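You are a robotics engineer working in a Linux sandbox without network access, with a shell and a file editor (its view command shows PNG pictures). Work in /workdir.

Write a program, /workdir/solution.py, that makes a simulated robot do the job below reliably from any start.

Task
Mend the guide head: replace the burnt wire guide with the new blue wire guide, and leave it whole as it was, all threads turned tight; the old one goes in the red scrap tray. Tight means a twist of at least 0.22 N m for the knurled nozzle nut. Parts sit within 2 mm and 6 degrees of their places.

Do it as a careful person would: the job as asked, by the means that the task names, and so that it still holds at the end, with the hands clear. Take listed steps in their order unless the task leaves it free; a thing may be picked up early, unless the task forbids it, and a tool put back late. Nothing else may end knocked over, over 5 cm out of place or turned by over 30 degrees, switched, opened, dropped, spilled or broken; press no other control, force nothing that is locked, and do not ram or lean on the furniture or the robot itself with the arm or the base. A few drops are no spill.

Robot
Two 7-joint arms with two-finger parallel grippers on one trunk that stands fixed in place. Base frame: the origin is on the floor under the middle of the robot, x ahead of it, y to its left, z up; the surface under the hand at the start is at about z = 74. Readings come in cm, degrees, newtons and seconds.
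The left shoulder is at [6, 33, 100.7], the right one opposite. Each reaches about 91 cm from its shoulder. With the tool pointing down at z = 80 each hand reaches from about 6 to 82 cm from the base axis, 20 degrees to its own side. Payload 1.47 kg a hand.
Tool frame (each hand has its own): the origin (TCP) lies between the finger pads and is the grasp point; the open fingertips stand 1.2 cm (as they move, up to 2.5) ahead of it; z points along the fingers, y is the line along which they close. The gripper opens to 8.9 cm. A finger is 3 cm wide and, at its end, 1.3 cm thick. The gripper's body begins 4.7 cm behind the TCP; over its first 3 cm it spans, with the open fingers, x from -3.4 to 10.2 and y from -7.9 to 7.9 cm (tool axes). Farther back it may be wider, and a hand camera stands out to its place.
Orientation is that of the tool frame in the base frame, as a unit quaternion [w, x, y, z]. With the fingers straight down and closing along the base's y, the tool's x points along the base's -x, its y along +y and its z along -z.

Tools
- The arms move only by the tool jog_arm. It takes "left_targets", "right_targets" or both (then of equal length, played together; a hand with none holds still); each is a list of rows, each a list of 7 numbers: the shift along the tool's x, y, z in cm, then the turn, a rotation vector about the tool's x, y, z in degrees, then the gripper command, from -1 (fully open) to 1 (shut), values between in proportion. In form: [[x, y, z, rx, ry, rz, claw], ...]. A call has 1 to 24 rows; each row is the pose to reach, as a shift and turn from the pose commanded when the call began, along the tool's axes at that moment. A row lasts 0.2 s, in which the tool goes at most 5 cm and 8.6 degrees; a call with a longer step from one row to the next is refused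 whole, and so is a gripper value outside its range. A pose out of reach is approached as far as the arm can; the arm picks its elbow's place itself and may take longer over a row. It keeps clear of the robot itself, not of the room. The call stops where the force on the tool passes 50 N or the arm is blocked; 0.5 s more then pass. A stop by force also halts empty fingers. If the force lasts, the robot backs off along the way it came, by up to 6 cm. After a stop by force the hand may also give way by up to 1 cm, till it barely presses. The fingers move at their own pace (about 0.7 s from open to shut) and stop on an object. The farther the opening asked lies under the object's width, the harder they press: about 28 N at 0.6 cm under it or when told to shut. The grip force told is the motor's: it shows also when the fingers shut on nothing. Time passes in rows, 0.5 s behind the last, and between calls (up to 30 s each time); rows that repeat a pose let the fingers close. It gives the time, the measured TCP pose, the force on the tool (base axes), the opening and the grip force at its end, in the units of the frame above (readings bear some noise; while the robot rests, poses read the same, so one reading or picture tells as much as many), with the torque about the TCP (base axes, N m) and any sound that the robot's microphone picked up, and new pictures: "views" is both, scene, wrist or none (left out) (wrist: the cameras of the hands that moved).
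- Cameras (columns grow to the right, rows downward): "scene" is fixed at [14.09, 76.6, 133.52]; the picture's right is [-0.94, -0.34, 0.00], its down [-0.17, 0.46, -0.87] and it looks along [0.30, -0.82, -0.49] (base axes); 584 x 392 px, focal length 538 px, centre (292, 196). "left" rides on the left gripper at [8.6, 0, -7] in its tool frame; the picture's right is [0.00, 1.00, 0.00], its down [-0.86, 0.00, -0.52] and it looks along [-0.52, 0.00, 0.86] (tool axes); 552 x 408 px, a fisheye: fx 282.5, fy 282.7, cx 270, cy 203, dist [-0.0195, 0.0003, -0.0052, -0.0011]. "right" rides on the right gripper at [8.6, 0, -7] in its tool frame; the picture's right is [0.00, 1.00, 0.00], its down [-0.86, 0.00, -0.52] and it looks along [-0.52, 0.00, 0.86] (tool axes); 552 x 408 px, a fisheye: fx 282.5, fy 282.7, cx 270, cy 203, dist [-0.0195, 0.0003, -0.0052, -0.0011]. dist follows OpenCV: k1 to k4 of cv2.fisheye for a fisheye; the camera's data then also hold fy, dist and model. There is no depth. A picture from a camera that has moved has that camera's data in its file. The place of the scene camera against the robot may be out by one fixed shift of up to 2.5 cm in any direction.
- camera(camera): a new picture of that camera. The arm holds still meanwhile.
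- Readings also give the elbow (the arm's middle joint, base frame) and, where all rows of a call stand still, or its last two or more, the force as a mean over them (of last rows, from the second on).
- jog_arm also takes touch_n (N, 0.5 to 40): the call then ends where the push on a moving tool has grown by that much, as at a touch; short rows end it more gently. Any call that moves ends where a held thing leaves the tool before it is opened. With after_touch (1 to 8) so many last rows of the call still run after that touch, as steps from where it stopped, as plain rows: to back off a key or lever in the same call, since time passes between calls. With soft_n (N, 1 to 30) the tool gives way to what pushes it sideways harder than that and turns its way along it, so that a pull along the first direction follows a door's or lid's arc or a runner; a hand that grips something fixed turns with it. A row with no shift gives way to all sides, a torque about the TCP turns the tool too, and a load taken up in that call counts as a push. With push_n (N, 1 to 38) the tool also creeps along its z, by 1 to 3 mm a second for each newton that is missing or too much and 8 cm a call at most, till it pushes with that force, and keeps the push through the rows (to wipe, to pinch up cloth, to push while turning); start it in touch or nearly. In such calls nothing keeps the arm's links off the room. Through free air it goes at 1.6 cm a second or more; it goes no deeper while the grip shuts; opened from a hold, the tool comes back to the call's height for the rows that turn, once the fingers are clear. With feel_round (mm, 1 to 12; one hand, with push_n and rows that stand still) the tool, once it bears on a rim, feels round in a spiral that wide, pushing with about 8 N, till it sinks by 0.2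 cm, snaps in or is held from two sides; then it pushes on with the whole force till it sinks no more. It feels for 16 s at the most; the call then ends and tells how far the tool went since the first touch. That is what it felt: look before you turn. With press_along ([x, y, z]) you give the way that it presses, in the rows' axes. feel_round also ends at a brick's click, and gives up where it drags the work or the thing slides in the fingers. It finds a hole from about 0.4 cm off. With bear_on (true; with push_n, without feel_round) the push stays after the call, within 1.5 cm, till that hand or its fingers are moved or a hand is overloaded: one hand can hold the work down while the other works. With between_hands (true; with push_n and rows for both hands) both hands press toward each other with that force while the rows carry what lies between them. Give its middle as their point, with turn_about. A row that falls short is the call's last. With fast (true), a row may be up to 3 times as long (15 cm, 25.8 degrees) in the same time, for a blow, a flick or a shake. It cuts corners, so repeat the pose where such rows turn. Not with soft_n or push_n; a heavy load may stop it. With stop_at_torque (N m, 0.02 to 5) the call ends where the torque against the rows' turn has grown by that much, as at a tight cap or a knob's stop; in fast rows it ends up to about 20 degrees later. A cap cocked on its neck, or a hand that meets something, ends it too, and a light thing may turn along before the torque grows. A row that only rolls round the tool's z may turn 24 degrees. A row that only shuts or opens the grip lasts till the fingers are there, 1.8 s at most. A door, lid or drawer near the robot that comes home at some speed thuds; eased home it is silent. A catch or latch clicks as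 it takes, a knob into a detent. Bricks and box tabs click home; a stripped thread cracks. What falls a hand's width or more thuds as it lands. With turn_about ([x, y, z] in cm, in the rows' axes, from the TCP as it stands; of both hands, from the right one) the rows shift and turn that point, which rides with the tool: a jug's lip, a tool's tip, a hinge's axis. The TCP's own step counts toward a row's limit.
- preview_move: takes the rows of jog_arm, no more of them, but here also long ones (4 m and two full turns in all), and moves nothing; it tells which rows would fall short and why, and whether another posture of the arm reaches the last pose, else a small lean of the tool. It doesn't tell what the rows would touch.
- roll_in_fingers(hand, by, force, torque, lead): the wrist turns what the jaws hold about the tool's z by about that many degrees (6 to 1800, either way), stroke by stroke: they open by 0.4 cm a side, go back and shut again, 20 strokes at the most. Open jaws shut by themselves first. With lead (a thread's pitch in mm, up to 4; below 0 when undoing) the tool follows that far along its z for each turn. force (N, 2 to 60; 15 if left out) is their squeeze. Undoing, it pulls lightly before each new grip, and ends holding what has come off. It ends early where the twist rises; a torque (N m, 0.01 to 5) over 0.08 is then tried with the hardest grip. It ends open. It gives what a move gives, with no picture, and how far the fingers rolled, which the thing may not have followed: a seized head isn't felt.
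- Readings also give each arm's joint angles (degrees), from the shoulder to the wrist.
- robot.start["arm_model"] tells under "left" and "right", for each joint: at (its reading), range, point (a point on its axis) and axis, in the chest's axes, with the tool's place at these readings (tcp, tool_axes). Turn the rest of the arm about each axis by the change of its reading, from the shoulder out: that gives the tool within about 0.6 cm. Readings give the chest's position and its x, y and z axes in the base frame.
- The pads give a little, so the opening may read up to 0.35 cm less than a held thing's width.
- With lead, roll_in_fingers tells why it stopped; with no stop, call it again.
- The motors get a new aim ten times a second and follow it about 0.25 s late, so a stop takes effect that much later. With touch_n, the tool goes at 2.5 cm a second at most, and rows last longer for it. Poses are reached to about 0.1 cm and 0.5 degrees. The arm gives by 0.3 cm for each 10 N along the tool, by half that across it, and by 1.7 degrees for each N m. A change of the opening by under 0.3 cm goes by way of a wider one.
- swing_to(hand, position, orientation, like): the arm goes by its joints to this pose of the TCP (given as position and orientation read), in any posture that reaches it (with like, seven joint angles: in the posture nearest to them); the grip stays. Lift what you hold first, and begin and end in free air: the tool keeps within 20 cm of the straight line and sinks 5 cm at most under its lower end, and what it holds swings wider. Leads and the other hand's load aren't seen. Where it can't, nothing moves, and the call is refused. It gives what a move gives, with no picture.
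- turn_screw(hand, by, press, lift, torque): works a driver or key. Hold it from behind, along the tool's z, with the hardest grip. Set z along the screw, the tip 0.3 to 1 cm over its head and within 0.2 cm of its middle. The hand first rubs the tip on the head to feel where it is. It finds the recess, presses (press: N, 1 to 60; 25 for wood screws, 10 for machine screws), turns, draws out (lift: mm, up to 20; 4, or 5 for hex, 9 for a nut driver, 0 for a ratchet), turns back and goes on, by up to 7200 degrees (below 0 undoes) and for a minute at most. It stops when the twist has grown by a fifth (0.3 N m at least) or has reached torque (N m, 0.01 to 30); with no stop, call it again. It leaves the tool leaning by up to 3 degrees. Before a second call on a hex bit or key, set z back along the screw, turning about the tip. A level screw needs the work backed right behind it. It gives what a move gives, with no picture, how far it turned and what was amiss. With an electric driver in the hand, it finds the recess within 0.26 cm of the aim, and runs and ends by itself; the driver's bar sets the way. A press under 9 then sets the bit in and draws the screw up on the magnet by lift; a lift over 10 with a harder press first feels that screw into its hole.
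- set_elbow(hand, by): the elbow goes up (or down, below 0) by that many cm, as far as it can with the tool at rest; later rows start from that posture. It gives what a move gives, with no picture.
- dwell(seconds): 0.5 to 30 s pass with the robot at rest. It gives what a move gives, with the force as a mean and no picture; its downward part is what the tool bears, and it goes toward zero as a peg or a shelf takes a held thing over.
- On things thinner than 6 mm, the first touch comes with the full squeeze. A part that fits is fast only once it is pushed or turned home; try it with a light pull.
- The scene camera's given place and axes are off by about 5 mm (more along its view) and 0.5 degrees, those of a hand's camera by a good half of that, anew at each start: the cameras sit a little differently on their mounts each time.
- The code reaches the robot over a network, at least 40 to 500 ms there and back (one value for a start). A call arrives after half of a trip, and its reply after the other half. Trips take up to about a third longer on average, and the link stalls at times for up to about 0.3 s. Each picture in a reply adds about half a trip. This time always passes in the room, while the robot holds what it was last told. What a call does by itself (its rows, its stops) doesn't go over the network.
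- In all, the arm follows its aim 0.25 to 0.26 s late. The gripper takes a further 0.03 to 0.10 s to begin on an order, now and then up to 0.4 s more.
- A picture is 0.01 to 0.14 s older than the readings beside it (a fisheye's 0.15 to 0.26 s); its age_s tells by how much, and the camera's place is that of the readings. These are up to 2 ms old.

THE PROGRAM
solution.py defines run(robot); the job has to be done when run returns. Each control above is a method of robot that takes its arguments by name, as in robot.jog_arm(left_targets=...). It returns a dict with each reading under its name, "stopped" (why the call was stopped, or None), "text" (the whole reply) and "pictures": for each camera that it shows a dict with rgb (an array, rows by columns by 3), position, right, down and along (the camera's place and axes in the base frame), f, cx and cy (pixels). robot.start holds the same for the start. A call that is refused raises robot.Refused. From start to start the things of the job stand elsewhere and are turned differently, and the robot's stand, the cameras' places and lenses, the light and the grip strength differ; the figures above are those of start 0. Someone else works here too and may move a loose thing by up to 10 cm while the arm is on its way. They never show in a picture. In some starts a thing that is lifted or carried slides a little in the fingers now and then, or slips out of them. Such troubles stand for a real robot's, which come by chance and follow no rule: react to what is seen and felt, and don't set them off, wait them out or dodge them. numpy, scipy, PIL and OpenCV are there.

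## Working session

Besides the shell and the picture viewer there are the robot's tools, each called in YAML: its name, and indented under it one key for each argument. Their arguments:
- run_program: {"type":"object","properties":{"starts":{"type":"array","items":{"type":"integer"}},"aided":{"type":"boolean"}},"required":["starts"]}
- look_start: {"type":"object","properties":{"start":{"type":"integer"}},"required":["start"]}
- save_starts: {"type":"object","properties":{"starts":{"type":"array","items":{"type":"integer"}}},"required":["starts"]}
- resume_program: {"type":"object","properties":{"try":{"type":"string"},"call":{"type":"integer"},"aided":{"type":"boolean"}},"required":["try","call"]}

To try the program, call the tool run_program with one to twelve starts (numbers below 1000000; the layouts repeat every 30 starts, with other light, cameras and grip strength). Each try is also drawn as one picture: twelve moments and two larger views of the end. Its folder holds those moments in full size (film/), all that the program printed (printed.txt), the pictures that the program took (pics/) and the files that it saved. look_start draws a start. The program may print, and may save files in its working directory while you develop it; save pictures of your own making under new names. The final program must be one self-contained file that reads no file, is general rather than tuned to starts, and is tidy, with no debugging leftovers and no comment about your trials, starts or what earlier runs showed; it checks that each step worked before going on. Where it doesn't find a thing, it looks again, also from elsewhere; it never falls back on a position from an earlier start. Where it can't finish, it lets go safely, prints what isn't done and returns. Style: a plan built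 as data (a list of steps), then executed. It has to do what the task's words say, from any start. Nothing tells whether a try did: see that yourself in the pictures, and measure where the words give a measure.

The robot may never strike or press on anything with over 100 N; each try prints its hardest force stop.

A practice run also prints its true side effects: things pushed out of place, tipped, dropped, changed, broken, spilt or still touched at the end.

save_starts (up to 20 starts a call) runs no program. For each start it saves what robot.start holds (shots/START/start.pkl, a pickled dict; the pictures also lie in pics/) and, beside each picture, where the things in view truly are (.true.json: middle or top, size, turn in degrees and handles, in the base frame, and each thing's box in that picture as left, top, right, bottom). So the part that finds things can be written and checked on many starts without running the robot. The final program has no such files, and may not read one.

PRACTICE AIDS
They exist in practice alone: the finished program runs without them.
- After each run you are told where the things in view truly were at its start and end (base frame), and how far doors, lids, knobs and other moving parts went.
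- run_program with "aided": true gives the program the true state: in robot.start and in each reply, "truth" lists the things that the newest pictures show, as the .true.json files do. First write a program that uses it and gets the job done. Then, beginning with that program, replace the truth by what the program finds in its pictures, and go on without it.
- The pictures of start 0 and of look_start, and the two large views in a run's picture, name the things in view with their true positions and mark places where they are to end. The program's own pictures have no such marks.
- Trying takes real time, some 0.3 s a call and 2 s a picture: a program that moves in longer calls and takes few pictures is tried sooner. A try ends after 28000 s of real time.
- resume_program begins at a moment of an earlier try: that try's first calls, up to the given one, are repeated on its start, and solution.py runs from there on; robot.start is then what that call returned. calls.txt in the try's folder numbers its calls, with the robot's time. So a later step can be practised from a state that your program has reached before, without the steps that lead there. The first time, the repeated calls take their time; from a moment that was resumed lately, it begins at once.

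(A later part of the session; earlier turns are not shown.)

View /workdir/runs/033_start17/film.png

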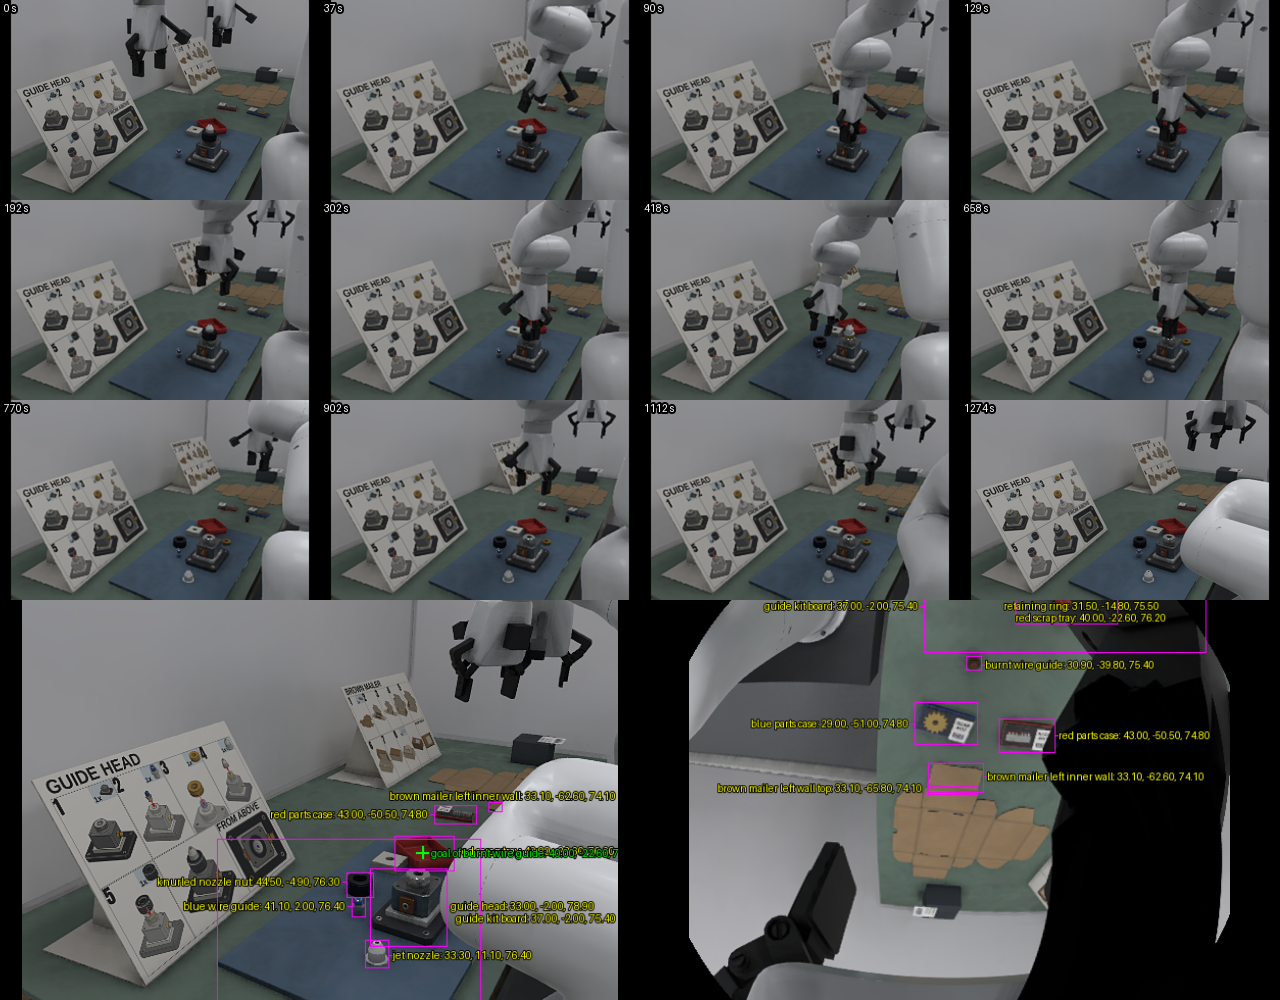

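```bash
cd /workdir; wc -l src/*.py; cat src/1_data.py src/3_arm.py
```

```text
  161 src/1_data.py
  308 src/2_vision.py
  232 src/3_arm.py
  297 src/4_map.py
  614 src/5_job.py
 1612 total
"""Replaces the burnt wire guide of the guide head with the new blue one.

Lengths are in cm and angles in degrees. A part's pose is the middle of its foot and the
direction of its axis, both in the base frame.
"""
from collections import Counter
from contextlib import suppress
from dataclasses import dataclass
from functools import cached_property, lru_cache
from itertools import chain, islice, product

import cv2
import numpy as np
from scipy import ndimage
from scipy.optimize import least_squares
from scipy.spatial.transform import Rotation

UP = np.array([0.0, 0.0, 1.0])
LEVEL = np.eye(3)[:2]

# Colours as (mean, spread) of log brightness against the board, log red/green, log blue/green.
COLOURS = {
    "board": ((0.0, -0.15, 0.12), (0.45, 0.06, 0.06)),
    "bench": ((0.05, -0.12, -0.13), (0.45, 0.06, 0.06)),
    "red": ((-0.7, 1.0, 0.0), (0.7, 0.3, 0.2)),
    "black": ((-1.2, -0.03, 0.07), (0.45, 0.12, 0.1)),
    "white": ((0.3, 0.0, -0.03), (0.4, 0.05, 0.05)),
    "brass": ((0.1, 0.16, -0.6), (0.7, 0.12, 0.22)),
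    "steel": ((0.1, -0.03, 0.02), (0.6, 0.08, 0.08)),
    "blue": ((-0.35, -0.35, 0.55), (0.5, 0.18, 0.15)),
    "burnt": ((-0.85, 0.3, -0.2), (0.45, 0.16, 0.12)),
}


@dataclass(eq=False)
class Part:
    """A turned part.

    `outline` runs from the foot outward and up, as (radius, height, colour of the next face).
    Standing, the part is gripped where it is `width` wide, with the fingertips `grip_height`
    over its foot. In the head its foot is `seat_height` over the board, and on the way there it
    has to be on the axis from `entry_depth` above.
    """
    name: str
    outline: tuple
    colour: str
    width: float
    grip_height: float
    seat_height: float
    entry_depth: float

    @property
    def height(self):
        return max(z for _, z, _ in self.outline)

    @property
    def radius(self):
        return max(r for r, _, _ in self.outline)

    @property
    def tipping_angle(self):
        return np.degrees(np.arctan2(self.outline[1][0], self.height / 2))

    @cached_property
    def section(self):
        """The solid's half section as a mask in steps of 0.02 cm, with an empty border."""
        mask = np.zeros((160, 130), np.uint8)
        corners = np.array([(r / 0.02, z / 0.02 + 2) for r, z, _ in self.outline])
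        cv2.fillPoly(mask, [corners.round().astype(np.int32)], 1)
        return cv2.erode(mask, np.ones((5, 5), np.uint8)) > 0


def guide_outline(body, band):
    return ((0, 0, body), (0.68, 0, body), (0.68, 1.4, body), (1.0, 1.4, body), (1.0, 1.7, body),
            (0.66, 1.7, body), (0.66, 2.06, band), (0.66, 2.8, body), (0.4, 2.9, band),
            (0, 2.9, None))


NUT = Part("nozzle nut",
           ((1.87, 0, "black"), (2.2, 0, "black"), (2.2, 2.46, "black"), (1.26, 2.46, "black"),
            (1.26, 2.3, "black"), (1.87, 2.3, "black")),
           "black", width=4.5, grip_height=0.35, seat_height=7.0, entry_depth=2.2)
NOZZLE = Part("jet nozzle",
              ((0.75, 0, "white"), (1.6, 0, "white"), (1.6, 0.28, "white"), (1.2, 0.28, "white"),
               (1.2, 1.7, "white"), (0.55, 2.8, "white"), (0.27, 2.8, None), (0.27, 1.0, None)),
              "white", width=2.4, grip_height=0.5, seat_height=8.9, entry_depth=0.4)
RING = Part("retaining ring",
            ((1.05, 0, "brass"), (1.6, 0, "brass"), (1.6, 1.1, "brass"), (0.7, 1.1, None),
             (0.7, 0.35, "brass"), (1.05, 0.35, None)),
            "brass", width=3.2, grip_height=0.2, seat_height=7.8, entry_depth=1.5)
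OLD_GUIDE = Part("burnt wire guide", guide_outline("burnt", "burnt"),
                 "burnt", width=1.3, grip_height=1.9, seat_height=6.4, entry_depth=1.4)
NEW_GUIDE = Part("blue wire guide", guide_outline("steel", "blue"),
                 "blue", width=1.3, grip_height=1.9, seat_height=6.4, entry_depth=1.4)

# Round marks of the head: place from the middle of its foot, and (radius, shade) outward.
SCREW = ((0.2, 0.0), (0.46, 1.0), (0.68, 0.1))
HOLE = ((0.27, 0.0), (0.5, 1.0))
HEAD_MARKS = (
    [(np.array([3.8 * a, 5.31 * b, 1.44]), SCREW) for a in (-1, 1) for b in (-1, 1)]
    + [(np.array([2.1 * a, 2.6 * b, 6.21]), HOLE) for a in (-1, 1) for b in (-1, 1)])
ORIFICE = (np.array([0.0, 0.0, 11.7]), ((0.3, 0.0), (0.52, 1.0)))
# Blocks that make up the head: half width, half length, height.
HEAD_BLOCKS = ((5.0, 6.5, 1.3), (3.6, 4.1, 2.1), (1.1, 6.1, 5.0), (3.0, 3.5, 6.2), (1.5, 1.5, 7.8))

PLAN = [
    ("survey",),
    ("locate", NEW_GUIDE),
    ("unscrew", NUT),
    ("set_aside", NUT),
    ("set_aside", NOZZLE),
    ("set_aside", RING),
    ("scrap", OLD_GUIDE),
    ("fit", NEW_GUIDE),
    ("fit", RING),
    ("fit", NOZZLE),
    ("fit", NUT),
    ("tighten", NUT),
]


class Trouble(Exception):
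    """A step went wrong. It is tried again, or the plan goes back to the step `redo`."""

    def __init__(self, reason, redo=None):
        super().__init__(reason)
        self.redo = redo


class OutOfReach(Trouble):
    """The working arm cannot do a step; the other arm takes over."""


def unit(vector):
    return vector / np.linalg.norm(vector, axis=-1, keepdims=True)


def turn_z(angle):
    cos, sin = np.cos(np.radians(angle)), np.sin(np.radians(angle))
    return np.array([[cos, -sin, 0], [sin, cos, 0], [0, 0, 1]])


def angle_between(a, b):
    return np.degrees(np.arccos(np.clip(a @ b, -1, 1)))


@dataclass
class Pose:
    foot: np.ndarray
    axis: np.ndarray

    def at(self, height):
        return self.foot + height * self.axis

    @property
    def tilt(self):
        return angle_between(self.axis, UP)

    @property
    def bearing(self):
        return np.degrees(np.arctan2(self.axis[1], self.axis[0]))


FULL_OPENING = 8.9
THREAD_PITCH = 0.15
UPPER_ARM, FOREARM = 29.8, 36.5
LONGEST_STRETCH = 64.5


def fingertip_reach(opening):
    """How far the fingertips stand ahead of the TCP."""
    return np.interp(opening, (0, 2, 3.2, 4.4, 5.5, 7, 8.9), (2.45, 2.52, 2.48, 2.36, 2.2, 1.87, 1.2))


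def heading(yaw):
    return turn_z(yaw)[:, 0]


@dataclass
class Stance:
    """A tool pose with the fingers closing level.

    The camera looks toward `yaw`; a positive `pitch` swings the fingers that way and the camera down.
    """
    position: np.ndarray
    yaw: float
    pitch: float = 0.0

    @cached_property
    def axes(self):
        cos, sin = np.cos(np.radians(self.pitch)), np.sin(np.radians(self.pitch))
        return turn_z(self.yaw) @ np.array([[-cos, 0, sin], [0, 1, 0], [-sin, 0, -cos]])

    @property
    def wrist(self):
        return self.position - 24.7 * self.axes[:, 2]

    def shifted(self, shift):
        return Stance(self.position + shift, self.yaw, self.pitch)

    def at_height(self, z):
        return self.shifted((z - self.position[2]) * UP)

    def toward(self, other, share):
        return Stance(self.position + share * (other.position - self.position),
                      self.yaw + share * (other.yaw - self.yaw),
                      self.pitch + share * (other.pitch - self.pitch))


class Arm:
    """One arm with its gripper and camera."""

    def __init__(self, robot, side):
        self.robot = robot
        self.side = side
        self.sign = 1 if side == "left" else -1
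        self.shoulder = np.array([6.0, 33.0 * self.sign, 100.7])
        self.reading = robot.start
        self.opening = FULL_OPENING
        self.held_width = None
        self.first_view = View(robot.start["pictures"][side], self.position, np.zeros(6))
        offset = self.first_view.picture["position"] - self.position
        self.mount = np.r_[self.first_view.given_axes @ offset, 0, 0, 0]
        self.first_view.place(self.mount)
        self.board_colour = self.first_view.balance()

    def read(self, name):
        return np.array(self.reading[f"{self.side}_{name}"], float)

    @property
    def position(self):
        return self.read("position")

    @property
    def axes(self):
        return Rotation.from_quat(np.roll(self.read("orientation"), -1)).as_matrix()

    @property
    def stance(self):
        """The measured pose, with the yaw counted through the wrist's own turn."""
        _, across, along = self.axes.T
        yaw = np.degrees(np.arctan2(-across[0], across[1]))
        pitch = np.degrees(np.arctan2(along @ heading(yaw), -along[2]))
        by_wrist = self.yaw_for(self.position, self.read("joint angles")[-1] + 180)
        return Stance(self.position, yaw + 360 * round((by_wrist - yaw) / 360), pitch)

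    def yaw_for(self, position, twist):
        """The yaw at which the wrist is `twist` degrees into its range of one full turn."""
        x, y, _ = position - self.shoulder
        return np.degrees(np.arctan2(y, x)) + self.sign * twist

    def twist(self, stance):
        return self.sign * (stance.yaw - self.yaw_for(stance.position, 0)) % 360

    def over(self, position, twist=50, pitch=0.0):
        return Stance(position, self.yaw_for(position, twist), pitch)

    def span(self, stance):
        """The way from the shoulder to the wrist's middle, which lies beside the tool's z."""
        along, span = stance.axes[:, 2], stance.wrist - self.shoulder
        return span - 7.6 * unit(span - (span @ along) * along)

    def stretch(self, stance):
        return np.linalg.norm(self.span(stance))

    def bend(self, stance):
        """How far the tool hangs down from the forearm's line; near 0 the wrist flips over."""
        span, stretch, along = self.span(stance), self.stretch(stance), stance.axes[:, 2]
        droop = np.arccos((FOREARM ** 2 + stretch ** 2 - UPPER_ARM ** 2) / (2 * FOREARM * stretch))
        outward = np.arctan2(along @ unit(span * (1, 1, 0)), -along[2])
        return np.degrees(np.arccos(-span[2] / stretch) - droop - outward)

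    def reaches(self, stance):
        """Whether the hand can come down to a stance from above, clear of the robot's body."""
        stretches = [self.stretch(stance.shifted(lift * UP)) for lift in (0, 6)]
        return (min(stretches) > 18 and max(stretches) < LONGEST_STRETCH and self.bend(stance) > 10
                and stance.wrist[0] > 15 and 25 < self.twist(stance) < 325)

    def share_in_reach(self, points):
        distances = np.linalg.norm((points - self.shoulder)[:, :2], axis=1)
        return np.mean((distances > 28) & (distances < 70))

    def within_reach(self, stance):
        """The stance, drawn toward the shoulder as far as needed."""
        inward = unit((self.shoulder - stance.position) * (1, 1, 0))
        for _ in range(6):
            stance = stance.shifted(max(self.stretch(stance) - LONGEST_STRETCH, 0) * inward)
        return stance

    def jog(self, rows, views="none", **options):
        """Plays rows of shift and turn; tells whether the hand met something."""
        claw = 1 - 2 * self.opening / FULL_OPENING
        targets = {f"{self.side}_targets": [[*map(float, row), float(claw)] for row in rows]}
        self.reading = self.robot.jog_arm(**targets, views=views, **options)
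        stop = self.reading["stopped"] or ""
        lost = "left the tool" in stop
        if self.held_width and (lost or self.read("width") < self.held_width - 0.3):
            self.reading = self.robot.dwell(seconds=2)
            self.held_width = float(self.read("width")) if self.read("width") > 0.5 else None
            raise Trouble(f"the part {'shifted in' if self.held_width else 'left'} the fingers")
        if lost:  # The late report of a loss that the opening has already shown.
            return self.jog(rows, views, **options)
        return bool(stop)

    def look(self):
        self.jog(np.zeros((1, 6)), views="wrist")
        return View(self.reading["pictures"][self.side], self.position, self.mount, self.board_colour)

    def set_opening(self, opening):
        self.held_width = None
        if opening != self.opening:
            self.opening = min(opening, FULL_OPENING)
            self.jog(np.zeros((1, 6)))

    def grip(self, narrowest, widest):
        """Shuts the fingers and checks the width of what they hold."""
        before = self.opening
        self.set_opening(0)
        self.jog(np.zeros((2, 6)))
        if not narrowest - 0.35 < self.read("width") < widest + 0.25:
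            self.set_opening(before)
            raise Trouble("the fingers did not close on the part")
        self.held_width = float(self.read("width"))

    def unwound(self, stance):
        """The same pose with its yaw inside the wrist's range."""
        return Stance(stance.position, self.yaw_for(stance.position, self.twist(stance)), stance.pitch)

    def rows_to(self, goal, step):
        """The first rows of the straight way to `goal`, and whether they are all of it."""
        start, axes, goal = self.stance, self.axes, self.unwound(goal)
        error = Rotation.from_matrix(start.axes.T @ axes).as_rotvec()
        turn = np.hypot(goal.yaw - start.yaw, goal.pitch - start.pitch) + np.degrees(np.linalg.norm(error))
        count = int(max(np.linalg.norm(goal.position - start.position) / step, turn / 8)) + 1
        rows = []
        for share in np.arange(1, min(count, 22) + 1) / count:
            stance = self.within_reach(start.toward(goal, share))
            turned = Rotation.from_matrix(axes.T @ stance.axes) * Rotation.from_rotvec(error * (1 - share))
            rows.append([*(stance.position - start.position) @ axes, *turned.as_rotvec(degrees=True)])
        return rows, count <= 22

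    def feel_to(self, goal, step=0.15, force=4):
        """Moves slowly toward `goal`; tells whether something was touched on the way."""
        for _ in range(20):
            rows, complete = self.rows_to(goal, step)
            if self.jog(rows, touch_n=force):
                return True
            if complete:
                break
        return False

    def move(self, goal, tolerance=0.6):
        """Moves through free air and checks the arrival, unless `tolerance` is None."""
        for _ in range(6):
            rows, complete = self.rows_to(goal, 3.0)
            if self.jog(rows + rows[-1:]):
                raise Trouble("the arm met something on its way")
            if complete:
                break
        if tolerance is None:
            return
        for _ in range(4):
            if np.linalg.norm(self.position - goal.position) < tolerance:
                break
            rows, _ = self.rows_to(goal, 1.0)
            self.jog(rows + rows[-1:])
        turned = Rotation.from_matrix(self.axes.T @ goal.axes).magnitude()
        if np.linalg.norm(self.position - goal.position) > 0.6 or np.degrees(turned) > 4:
            raise Trouble("the arm fell short of its goal")

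    def roll(self, angle, step, lead=0.0, **options):
        """Turns the tool about its z, following a thread of pitch `lead`."""
        angles = np.linspace(0, angle, int(np.ceil(abs(angle) / step)) + 1)[1:]
        return self.jog([[0, 0, lead * turned / 360, 0, 0, turned] for turned in angles], **options)

    @property
    def contorted(self):
        """Whether the elbow has wandered far aside or the wrist has flipped over."""
        joints = self.read("joint angles")
        return abs(joints[2]) > 50 or abs(joints[4]) > 100 or joints[5] < 0

    def swing_elbow_up(self):
        """Swings to the posture with the elbow over the line from shoulder to wrist."""
        twist = np.clip(self.twist(self.stance), 45, 300)
        goal = self.within_reach(self.over(self.position, twist))
        orientation = np.roll(Rotation.from_matrix(goal.axes).as_quat(), 1)
        joints = np.array([self.yaw_for(goal.position, 0), 0, 0, 100, 0, 80, twist - 180])
        with suppress(self.robot.Refused):
            self.reading = self.robot.swing_to(hand=self.side, position=goal.position.tolist(),
                                               orientation=orientation.tolist(), like=joints.tolist())

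    def rest(self):
        self.move(self.over(np.array([28.0, 45.0 * self.sign, 110.0])), tolerance=None)
```

```bash
cd /workdir; cat src/5_job.py
```

```text
TIGHT_TORQUE = 0.22
FIRM_TORQUE = 0.30
STROKE = 240
# Scores of a part's fit in the pictures: where it is expected, and where it is found anew.
SEEN = 0.25
SURE = 0.32


@dataclass
class Hold:
    """A part in the fingers: its pose in the tool frame and the opening that frees it."""
    part: Part
    local: Pose
    opening: float

    def pose(self, position, axes):
        return Pose(position + axes @ self.local.foot, axes @ self.local.axis)

    def points(self, stance):
        return surface_points(self.part, self.pose(stance.position, stance.axes))


class Job:
    """The steps of PLAN, and what is known about the scene while they run."""

    def __init__(self, robot):
        arms, centre = [Arm(robot, "right"), Arm(robot, "left")], np.array([45.0, 0.0, 75.0])
        board = np.vstack([centre] + [board_points(arm.first_view, centre) for arm in arms])
        self.arm, self.idle_arm = sorted(arms, key=lambda arm: -arm.share_in_reach(board))
        self.calibrated = self.scrapped = False
        self.head = Head(board.mean(axis=0), 0.0)
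        self.tray = self.ground = self.hold = self.just_examined = None
        self.stack = [OLD_GUIDE, RING, NOZZLE, NUT]
        self.loose = {}
        self.views = []

    @property
    def board_z(self):
        return self.head.foot[2]

    # What is where

    def pose(self, part):
        """The part's pose; it is searched for if that is not known."""
        if part not in self.stack and part not in self.loose:
            self.locate(part)
        return self.head.seat(part) if part in self.stack else self.loose[part]

    def forget(self, part):
        self.just_examined = None
        self.loose.pop(part, None)
        if part in self.stack:
            self.stack.remove(part)

    def in_head(self, part):
        """Whether the part is in its seat or, if it is the nut, anywhere on its thread."""
        distance = np.linalg.norm(self.pose(part).foot - self.head.seat(part).foot)
        return part in self.stack or (part is NUT and distance < 1.0)

    def in_tray(self, part):
        middle = self.pose(part).at(part.height / 2)
        if not self.tray:
            return False
        return (np.abs((middle - self.tray[0]) @ turn_z(self.tray[1])) < (4.3, 3.3, 2.4)).all()

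    def obstacles(self, *without):
        poses = {part: self.pose(part) for part in (*self.stack, *self.loose) if part not in without}
        return Obstacles(self.ground, self.head, self.tray, poses)

    def look_from(self, place, twist, height=24.0, pitch=0.0):
        """Takes a picture from high over `place`."""
        arm, z = self.arm, self.board_z + height
        self.mind_posture()
        if arm.position[2] < z - 1:
            self.rise(z)
        arm.set_opening(FULL_OPENING)
        arm.move(arm.within_reach(arm.over(np.r_[place[:2], z], twist, pitch)), tolerance=None)
        return arm.look()

    def look_round(self, place):
        twists = sorted((45, 130, 215, 300), reverse=bool(self.arm.twist(self.arm.stance) > 180))
        return [self.look_from(place, twist) for twist in twists]

    def find_head(self):
        """Looks for the head where it should be, then all over the bench."""
        places = [np.array([x, y, self.board_z]) for x in (38, 58) for y in (0, -25, 25)]
        for place in [self.head.foot] + places:
            quality, head = spot_head(self.look_from(place, 45), place, 22)
            if quality > 0.45:
                return head
        raise Trouble("the guide head is not in sight")

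    def track_head(self, view):
        """Follows a small shift of the head."""
        head, _, agreeing = adjust_head(self.head, [view], self.arm.mount, HEAD_MARKS, False)
        if agreeing < 4:
            raise Trouble("the head is not where it was")
        if np.linalg.norm(head.foot - self.head.foot) > 0.07:
            self.head = head

    def calibrate(self, head, views):
        """Measures the camera's mount and the board's height and colour on the head."""
        arm, marks = self.arm, HEAD_MARKS + [ORIFICE] * (NOZZLE in self.stack)
        near_views = [self.look_from(head.foot, twist, 18.5, pitch)
                      for twist, pitch in ((190, -20), (110, 0), (45, 20))]
        head, mount, agreeing = adjust_head(head, views + near_views, arm.mount, marks, True)
        if agreeing < 25:
            raise Trouble("the head cannot be made out")
        arm.mount, arm.board_colour, self.calibrated = mount, views[0].balance(), True
        for view in views:
            view.board_colour = arm.board_colour
        return head

    def search_views(self):
        """Sets of views to search in: those of the survey, then new ones from rings round the head."""
        yield self.views
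        for radius, angle in product((16, 30), (90, 270, 0, 180)):
            yield self.look_round(self.head.point(radius * heading(angle) * (0.6, 1, 1)))

    def locate(self, part):
        """Searches for a part by colour and shape, and makes sure of its pose from nearby."""
        if not self.views:
            self.survey()
        rejected = []
        for views in self.search_views():
            for place in likely_places(part, views, self.obstacles(), 6):
                if any(np.linalg.norm(place - other) < 2.5 for other in rejected):
                    continue
                quality, guess = free_fit(part, place, self.clearest(part, place, views), 40, 2)
                if quality > SEEN:
                    near_views = self.examine(part, guess.at(part.height / 2))
                    if near_views:
                        self.ground = Ground(self.views + near_views, self.head, self.tray, self.loose)
                        return
                    rejected.append(place)
        if NUT in self.loose:
            self.uncover()
        raise Trouble(f"the {part.name} is not in sight")

    def uncover(self):
        """Moves the nut to another place, since a smaller part may have fallen into it."""
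        pose, grasp = self.pose(NUT), self.best_grasp(NUT)
        self.take(NUT, grasp)
        self.loose[NUT] = pose  # Keeps its old place clear.
        self.park(grasp.put_pitch, grasp.leaves_upright)

    def examine(self, part, middle, laid_along=UP):
        """Records the part if near views show it at about `middle`, and then returns these views.

        If it lies and its two ends look alike, the way in which it was laid down decides.
        """
        views = self.look_closely(middle)
        for _ in range(3):
            quality, pose = free_fit(part, middle, views, 25, 6)
            before, middle = middle, pose.at(part.height / 2)
            if np.linalg.norm(middle - before) < 0.8:
                break
        if quality < SURE or self.ground.buries(surface_points(part, pose)):
            return []
        if abs(pose.tilt - 90) < 20 and pose.axis @ laid_along < -0.7:
            turned = Pose(pose.at(part.height), -pose.axis)
            pose = turned if score(part, turned, views)[0] > 0.85 * quality else pose
        self.record(part, pose)
        self.just_examined = part
        return views

    @staticmethod
    def clearest(part, place, views):
        """The three views that show most of the part's colour at `place`."""
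        patch = level_grid(place, part.radius, 0.2)
        return sorted(views, key=lambda view: -view.sample(view.likeness(part.colour), patch).mean())[:3]

    def look_closely(self, place):
        """Pictures of `place` from a hand's breadth above it, from three sides."""
        arm, views = self.arm, []
        self.mind_posture()
        for twist in sorted((50, 170, 290), reverse=bool(arm.twist(arm.stance) > 180)):
            stance = arm.within_reach(arm.over(place + 9 * UP, twist))
            gap = self.obstacles().hand_gap(stance, arm.opening, 1.5)
            self.travel(stance.shifted(max(1.5 - gap, 0) * UP), tolerance=None)
            views.append(arm.look())
        return views

    def record(self, part, pose):
        """Notes a part's pose, set right if it sits in the head or stands on level ground."""
        level = self.ground.level[self.ground.cells(pose.foot)]
        if pose.tilt < 5 and np.linalg.norm(pose.foot - self.head.seat(part).foot) < 0.25:
            self.stack.append(part)
        elif pose.tilt < 10 and abs(pose.foot[2] - level) < 0.3:
            self.loose[part] = Pose(np.r_[pose.at(part.height / 2)[:2], level], UP)
        else:
            self.loose[part] = pose

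    def sight(self, part, pose, view, reach, least=SEEN):
        """The pose in which `view` shows a part that should be near `pose`."""
        quality, seen = slide_fit(part, pose, [view], LEVEL, reach)
        if quality < SURE and part is self.just_examined:
            return pose  # Three near views count for more than a poor one.
        if quality < least:
            self.forget(part)
            raise Trouble(f"the {part.name} is not where it was")
        return seen

    def check_seat(self, part, view, redo=None):
        seat = self.head.seat(part)
        quality, seen = slide_fit(part, seat, [view], LEVEL, 0.8)
        if quality < SEEN or np.linalg.norm(seen.foot - seat.foot) > 0.2:
            self.forget(part)
            raise Trouble(f"the {part.name} does not sit in its place", redo)

    # Moving, taking and putting

    def rise(self, z):
        """Goes straight up, gently at first."""
        arm = self.arm
        start, lift = arm.stance, min(z - arm.position[2], 2.5)
        if lift > 0.5 and arm.feel_to(start.shifted(lift * UP), 0.3, 7):
            raise Trouble("something holds the hand down")
        arm.move(start.at_height(z), tolerance=None)

    def mind_posture(self):
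        """Brings a contorted arm back to its plain posture; the hand goes high up for it."""
        if self.arm.contorted:
            self.rise(self.board_z + 33)
            self.arm.swing_elbow_up()

    def travel(self, goal, tolerance=0.3):
        """Goes up as far as the way needs, across, and gently down to `goal`."""
        arm, obstacles = self.arm, self.obstacles()
        start, goal = arm.stance, arm.unwound(goal)
        across = np.linalg.norm((goal.position - start.position)[:2])
        if across > 0.5 or np.abs(goal.axes - start.axes).max() > 0.1:
            z = max(start.position[2], goal.position[2])
            for share in np.linspace(0, 1, 40):
                stance = arm.within_reach(start.toward(goal, share).at_height(z))
                lowest = hand_points(arm.opening)[0] @ stance.axes.T + stance.position
                if self.hold:
                    lowest = np.vstack([lowest, self.hold.points(stance)])
                z += max(0, 1.0 - obstacles.hand_gap(stance, arm.opening, 1.0),
                         1.3 - obstacles.gap(lowest, 1.0), self.board_z + 3.8 - lowest[:, 2].min())
            self.rise(z)
            arm.move(goal.at_height(z), tolerance=None)
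        if arm.feel_to(goal, 0.5):
            raise Trouble("the hand touched something on its way down")
        if tolerance:
            arm.move(goal, tolerance)

    def take(self, part, grasp):
        """Grips a part, looking again from just above it and once more before the fingers shut."""
        arm, pose = self.arm, self.pose(part)
        self.views = []
        self.mind_posture()
        arm.set_opening(grasp.opening)
        self.travel(grasp.stance.shifted(5 * UP))
        view = arm.look()
        if part in self.stack:
            self.track_head(view)
        seen = self.sight(part, pose, view, 1.5)
        if np.linalg.norm(seen.foot - pose.foot) > 0.7:
            self.forget(part)
            raise Trouble(f"the {part.name} has moved")
        stance = grasp.stance.shifted(seen.foot - pose.foot)
        arm.move(stance.shifted(5 * UP), tolerance=0.1)
        if arm.feel_to(stance, 0.25):
            if arm.position[2] - stance.position[2] > 0.3:
                self.forget(part)
                raise Trouble(f"the fingers touched something beside the {part.name}")
            stance = stance.at_height(arm.position[2] + 0.12)
        pose, seen = seen, self.sight(part, seen, arm.look(), 0.2, least=SEEN / 2)
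        arm.move(stance.shifted(seen.foot - pose.foot), tolerance=0.05)
        self.forget(part)
        arm.grip(min(grasp.width, part.width), grasp.width)
        local = Pose((seen.foot - arm.position) @ arm.axes, seen.axis @ arm.axes)
        if abs(local.axis[1]) < 0.15:
            local.axis = unit(local.axis * (1, 0, 1))
        local.foot[1] -= local.at(part.height / 2)[1]
        self.hold = Hold(part, local, grasp.opening)

    def ways_to_take(self, part, *without):
        arm, pose = self.arm, self.pose(part)
        obstacles = self.obstacles(part, *without)
        return grasps(part, pose, arm, obstacles) or grasps(part, pose, arm, obstacles, skew=True)

    def best_grasp(self, part):
        """The best way to take a part; another part that is in the way is moved first."""
        options = self.ways_to_take(part)
        for other in [] if options else [other for other in self.loose if other is not part]:
            if self.ways_to_take(part, other) and self.ways_to_take(other):
                self.shift(other, self.ways_to_take(other)[0])
                options = self.ways_to_take(part)
                break
        if not options:
            self.forget(part)
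            raise OutOfReach(f"the fingers cannot get at the {part.name}")
        return options[0]

    def shift(self, part, grasp):
        """Brings a part to a free place."""
        self.take(part, grasp)
        self.park(grasp.put_pitch, grasp.leaves_upright)

    def held_pose(self, view):
        """The pose of the held part, allowing for a slide down the fingers."""
        arm, hold = self.arm, self.hold
        expected = hold.pose(arm.position, arm.axes)
        _, pose = slide_fit(hold.part, Pose(expected.foot - 0.3 * UP, expected.axis), [view], [UP], 0.5)
        hold.local.foot = (pose.foot - arm.position) @ arm.axes
        return pose

    def put_stances(self, place, pitches, obstacles):
        """Stances that rest the held part on `place`, the best first."""
        arm, hold, found = self.arm, self.hold, []
        for pitch in pitches:
            for yaw in arm.yaw_for(place, 50) + np.arange(0, 360, 15):
                stance = Stance(np.zeros(3), yaw, pitch)
                middle = hold.pose(stance.position, stance.axes).at(hold.part.height / 2)
                fingertips = hand_points(hold.opening)[0] @ stance.axes[2]
                lowest = min(hold.points(stance)[:, 2].min(), fingertips.min() - 0.1)
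                stance = stance.shifted(place - (middle[0], middle[1], lowest))
                if arm.reaches(stance):
                    room = obstacles.room(stance, hold.opening)
                    turn = abs(arm.twist(stance) - arm.twist(arm.stance))
                    found += [(turn / 200 + abs(pitch) / 20 - 2 * room, stance)] if room >= 0.5 else []
        return [stance for _, stance in sorted(found, key=lambda entry: entry[0])]

    def put(self, stance, play):
        """Lowers the held part till it bears, within `play` of `stance`, and lets go.

        With no play, it is let go at `stance` whether it bears or not.
        """
        arm, hold = self.arm, self.hold
        self.travel(stance.shifted((play + 0.3) * UP))
        if not arm.feel_to(stance.shifted(-play * UP), 0.12, 3) and play:
            raise Trouble(f"the {hold.part.name} found nothing to stand on")
        self.release()
        self.rise(arm.position[2] + 4)
        return hold.pose(stance.position, stance.axes)

    def release(self):
        self.arm.set_opening(self.hold.opening)
        self.hold, self.views = None, []

    def park(self, pitch, upright=True):
        """Sets the held part down on a free place; lying, it is laid so that it can be stood up."""
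        arm, hold, obstacles = self.arm, self.hold, self.obstacles()

        def stances():
            for place in islice(obstacles.free_places(arm, self.head), 25):
                yield from self.put_stances(place, [pitch], obstacles)

        def handy(stance):
            following = grasps(hold.part, hold.pose(stance.position, stance.axes), arm, obstacles)
            return following and following[0].leaves_upright and following[0].cost < 8

        stance = next(stances() if upright else chain(filter(handy, stances()), stances()), None)
        if not stance:
            raise Trouble(f"there is no free place for the {hold.part.name}")
        pose = self.put(stance, 1.0)
        if upright and pitch == 0 and pose.tilt < 3:
            self.record(hold.part, pose)
        else:
            self.examine(hold.part, pose.at(hold.part.height / 2), pose.axis)

    def tray_stance(self):
        """A stance that brings the held part into the tray, and its height over the tray's floor.

        The part goes onto the middle of the floor if the hand has room and reach for that.
        """
        if not self.tray:
            raise Trouble("the red tray is not in sight")
        obstacles, middle = self.obstacles(), self.tray[0] + 0.2 * UP
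        offsets = sorted(level_grid(np.zeros(3), 1.5, 1.5).reshape(-1, 3), key=np.linalg.norm)
        for height, offset in product((0, 1, 2, 3), offsets):
            stances = self.put_stances(middle + offset + height * UP, range(-55, 31, 5), obstacles)
            if stances:
                return stances[0], height
        raise OutOfReach("the red tray is out of reach")

    def take_upright(self, part):
        """Grips a part from straight above; one that lies or stands badly is first stood up."""
        for _ in range(5):
            grasp, pose = self.best_grasp(part), self.pose(part)
            if pose.tilt == 0 and grasp.stance.pitch == 0 and grasp.leaves_upright:
                return self.take(part, grasp)
            self.shift(part, grasp)
        raise Trouble(f"the {part.name} cannot be stood up")

    def stroke_ends(self):
        """The yaws between which the wrist turns the nut, the lower one first."""
        return sorted(self.arm.yaw_for(self.head.foot, twist) for twist in (50, 50 + STROKE))

    def regrip_nut(self, yaw, z):
        """Lets go of the nut, turns the hand to `yaw` over the head's axis and grips it again."""
        arm = self.arm
        if abs(arm.stance.yaw - yaw) < 10 and np.linalg.norm((arm.position - self.head.foot)[:2]) < 0.2:
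            return
        arm.set_opening(NUT.width + 1.2)
        arm.roll(arm.stance.yaw - yaw, 20)
        arm.move(Stance(np.r_[self.head.foot[:2], z], yaw), tolerance=0.04)
        arm.grip(NUT.width, NUT.width)

    def nut_grip_z(self):
        return self.head.seat(NUT).foot[2] + NUT.grip_height + fingertip_reach(NUT.width)

    def take_nut(self):
        """Grips the nut at whatever height it sits on its thread."""
        lift = self.pose(NUT).foot[2] - self.head.seat(NUT).foot[2]
        stance = self.arm.over(np.r_[self.head.foot[:2], self.nut_grip_z() + lift])
        self.take(NUT, Grasp(stance, NUT.width + 1.6, NUT.width, 0, True, 0))

    def twist_home(self):
        """Twists the seated nut on in small steps; gives the highest torque that it bore at rest.

        Single readings chatter, so the torque is the mean of all readings of two steps.
        """
        arm, readings, torque = self.arm, [], 0.0
        self.regrip_nut(self.stroke_ends()[1], self.nut_grip_z())
        for _ in range(20):
            arm.roll(4, 2)
            for _ in range(8):
                arm.jog(np.zeros((2, 6)))
                readings.append(arm.read("torque")[2])
            torque = max(torque, sum(readings[-16:]) / 16)
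            if torque >= FIRM_TORQUE:
                break
        return torque

    # The steps

    def survey(self):
        """Looks at the head and everything round it afresh."""
        arm = self.arm
        if not self.calibrated:
            self.idle_arm.rest()
        head = self.find_head()
        if not arm.reaches(arm.over(head.foot + 15 * UP)):
            raise OutOfReach("the head is out of reach")
        views = self.look_round(head.foot)
        if self.calibrated:
            head, _, agreeing = adjust_head(head, views, arm.mount, HEAD_MARKS, False)
            if agreeing < 10:
                raise Trouble("the head cannot be made out")
        else:
            head = self.calibrate(head, views)
        self.head, self.views = head, views
        self.tray = next(filter(None, (find_tray(some, head.foot) for some in self.search_views())), None)
        for part, pose in list(self.loose.items()):
            if max(score(part, pose, [view], blur=1)[0] for view in views) < SURE:
                self.forget(part)
        self.ground = Ground(views, head, self.tray, self.loose)

    def unscrew(self, nut):
        """Turns the nut until a light pull lifts it; it stays in the fingers."""
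        arm = self.arm
        if not self.in_head(nut):
            return
        seated = nut in self.stack
        self.take_nut()
        if not seated:  # A nut caught on the start of the thread is freed by turning it on a little first.
            self.regrip_nut(self.stroke_ends()[0] + 60, arm.position[2])
            arm.roll(60, 15, THREAD_PITCH)
        for stroke in range(10):
            self.regrip_nut(self.stroke_ends()[0], self.nut_grip_z() + 0.1 * min(stroke, 4))
            if arm.roll(-STROKE, 15, THREAD_PITCH):
                raise Trouble("the nut does not turn")
            if not arm.feel_to(arm.stance.shifted(0.7 * UP), 0.1):
                self.hold.local.foot[:2] = 0
                return
        raise Trouble("the nut does not come off")

    def set_aside(self, part):
        """Takes a part off the head and stands it on the board."""
        if self.hold:
            return self.park(0)
        if part is NUT and self.in_head(NUT):
            raise Trouble("the nut is back on its thread", redo=("unscrew", NUT))
        if np.linalg.norm((self.pose(part).foot - self.head.foot)[:2]) < 12:
            self.shift(part, self.best_grasp(part))

    def scrap(self, part):
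        """Lays the part on the floor of the red tray."""
        arm = self.arm
        if self.scrapped or self.in_tray(part):
            return
        self.take(part, self.best_grasp(part))
        self.hold.opening = min(self.hold.opening, arm.held_width + 1.0)
        for _ in range(3):
            stance, height = self.tray_stance()
            self.travel(stance.shifted(9 * UP))
            view = arm.look()
            if shows_tray(view, self.tray):
                break
            self.tray = find_tray([view], self.head.foot)
        else:
            raise Trouble("the red tray does not stay in place")
        self.put(stance, 0 if height else 1.5)
        if not shows_tray(arm.look(), self.tray):
            raise Trouble(f"the {part.name} is not in the tray")
        self.scrapped = True

    def fit(self, part):
        """Puts a part into the head, down to its seat."""
        arm = self.arm
        if self.in_head(part):
            return
        self.take_upright(part)
        hold = self.hold
        yaw = self.stroke_ends()[1] if part is NUT else arm.yaw_for(self.head.foot, 50)

        def over_seat(height):
            axes = Stance(self.head.foot, yaw).axes
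            return Stance(self.head.seat(part).foot + height * UP - axes @ hold.local.foot, yaw)

        top = max([HEAD_BLOCKS[-1][2]] + [below.seat_height + below.height for below in self.stack])
        self.travel(arm.within_reach(over_seat(top - part.seat_height + 2.5).shifted(3.5 * heading(yaw))))
        view = arm.look()
        self.track_head(view)
        for below in self.stack[-1:]:
            self.check_seat(below, view, redo=("fit", below))
        self.held_pose(view)
        self.travel(over_seat(top - part.seat_height + 0.8), tolerance=0.05)
        self.held_pose(arm.look())
        if not arm.feel_to(over_seat(part.entry_depth + 0.25), 0.15):
            arm.move(over_seat(part.entry_depth + 0.25), tolerance=0.025)
            arm.feel_to(over_seat(-0.4), 0.1)
        depth = self.head.seat(part).foot[2] + (0.65 if part is NUT else 0.2)
        if self.held_pose(arm.look()).foot[2] > depth:
            arm.jog(np.zeros((2, 6)), push_n=8, feel_round=3)
            if self.held_pose(arm.look()).foot[2] > depth:
                raise Trouble(f"the {part.name} does not go in")
        if part is not NUT:
            self.release()
            self.stack.append(part)
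            self.rise(arm.position[2] + 4)
            self.check_seat(part, arm.look())

    def tighten(self, nut):
        """Runs the nut down and twists it till it is firm, or twice found tight; checks how it sits."""
        arm, torques = self.arm, [0.0, 0.0]
        if not self.hold:
            if not self.in_head(nut):
                raise Trouble("the nut is not on the head", redo=("fit", nut))
            self.take_nut()
        for stroke in range(10):
            self.regrip_nut(self.stroke_ends()[1], self.nut_grip_z() + 0.1 * max(4 - stroke, 0))
            if arm.roll(STROKE, 15, THREAD_PITCH, stop_at_torque=0.12):
                torques = sorted([*torques, self.twist_home()])
            if torques[-1] >= FIRM_TORQUE or torques[-2] >= TIGHT_TORQUE:
                break
        self.release()
        self.stack.append(nut)
        self.rise(arm.position[2] + 6)
        view = arm.look()
        self.track_head(view)
        self.check_seat(nut, view, redo=("unscrew", nut))
        if torques[-1] < TIGHT_TORQUE:
            raise Trouble("the nut does not get tight")
        print(f"The nut bears {torques[-1]:.2f} N m.")

    # After trouble, and at the end

    def let_go(self):
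        """Sets down what the hand still holds: on a free place, or else right below."""
        arm = self.arm
        if self.hold and arm.held_width:
            with suppress(Trouble):
                self.park(arm.stance.pitch)
        if self.hold and arm.held_width:
            arm.feel_to(arm.stance.at_height(self.board_z), 0.3, 3)
            self.release()
        self.hold = None

    def withdraw(self):
        """Empties the hand and takes it up, clear of the work."""
        self.let_go()
        self.rise(max(self.arm.position[2], self.board_z + 24))
        self.arm.set_opening(FULL_OPENING)

    def recover(self, trouble):
        self.withdraw()
        if isinstance(trouble, OutOfReach):
            self.arm, self.idle_arm, self.calibrated = self.idle_arm, self.arm, False
        self.survey()


def describe(step):
    return " ".join([step[0].replace("_", " ")] + [part.name for part in step[1:]])


def run(robot):
    job, index, trouble, troubles = Job(robot), 0, None, Counter()
    while index < len(PLAN) and max(troubles.values(), default=0) < 8 and troubles.total() < 30:
        action, *parts = PLAN[index]
        try:
            if trouble:
                job.recover(trouble)
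            getattr(job, action)(*parts)
            index, trouble = index + 1, None
        except (Trouble, robot.Refused) as error:
            trouble, report = error, f"{describe(PLAN[index])}: {error}"
            print(report)
            troubles[report] += 1
            if getattr(trouble, "redo", None):
                index = PLAN.index(trouble.redo)
    try:
        job.withdraw()
    except (Trouble, robot.Refused) as error:
        print(f"withdraw: {error}")
    if index < len(PLAN):
        print("Not done:", "; ".join(describe(step) for step in PLAN[index:]))
    else:
        print("Done: the new guide is in the head and the burnt one in the tray.")
```

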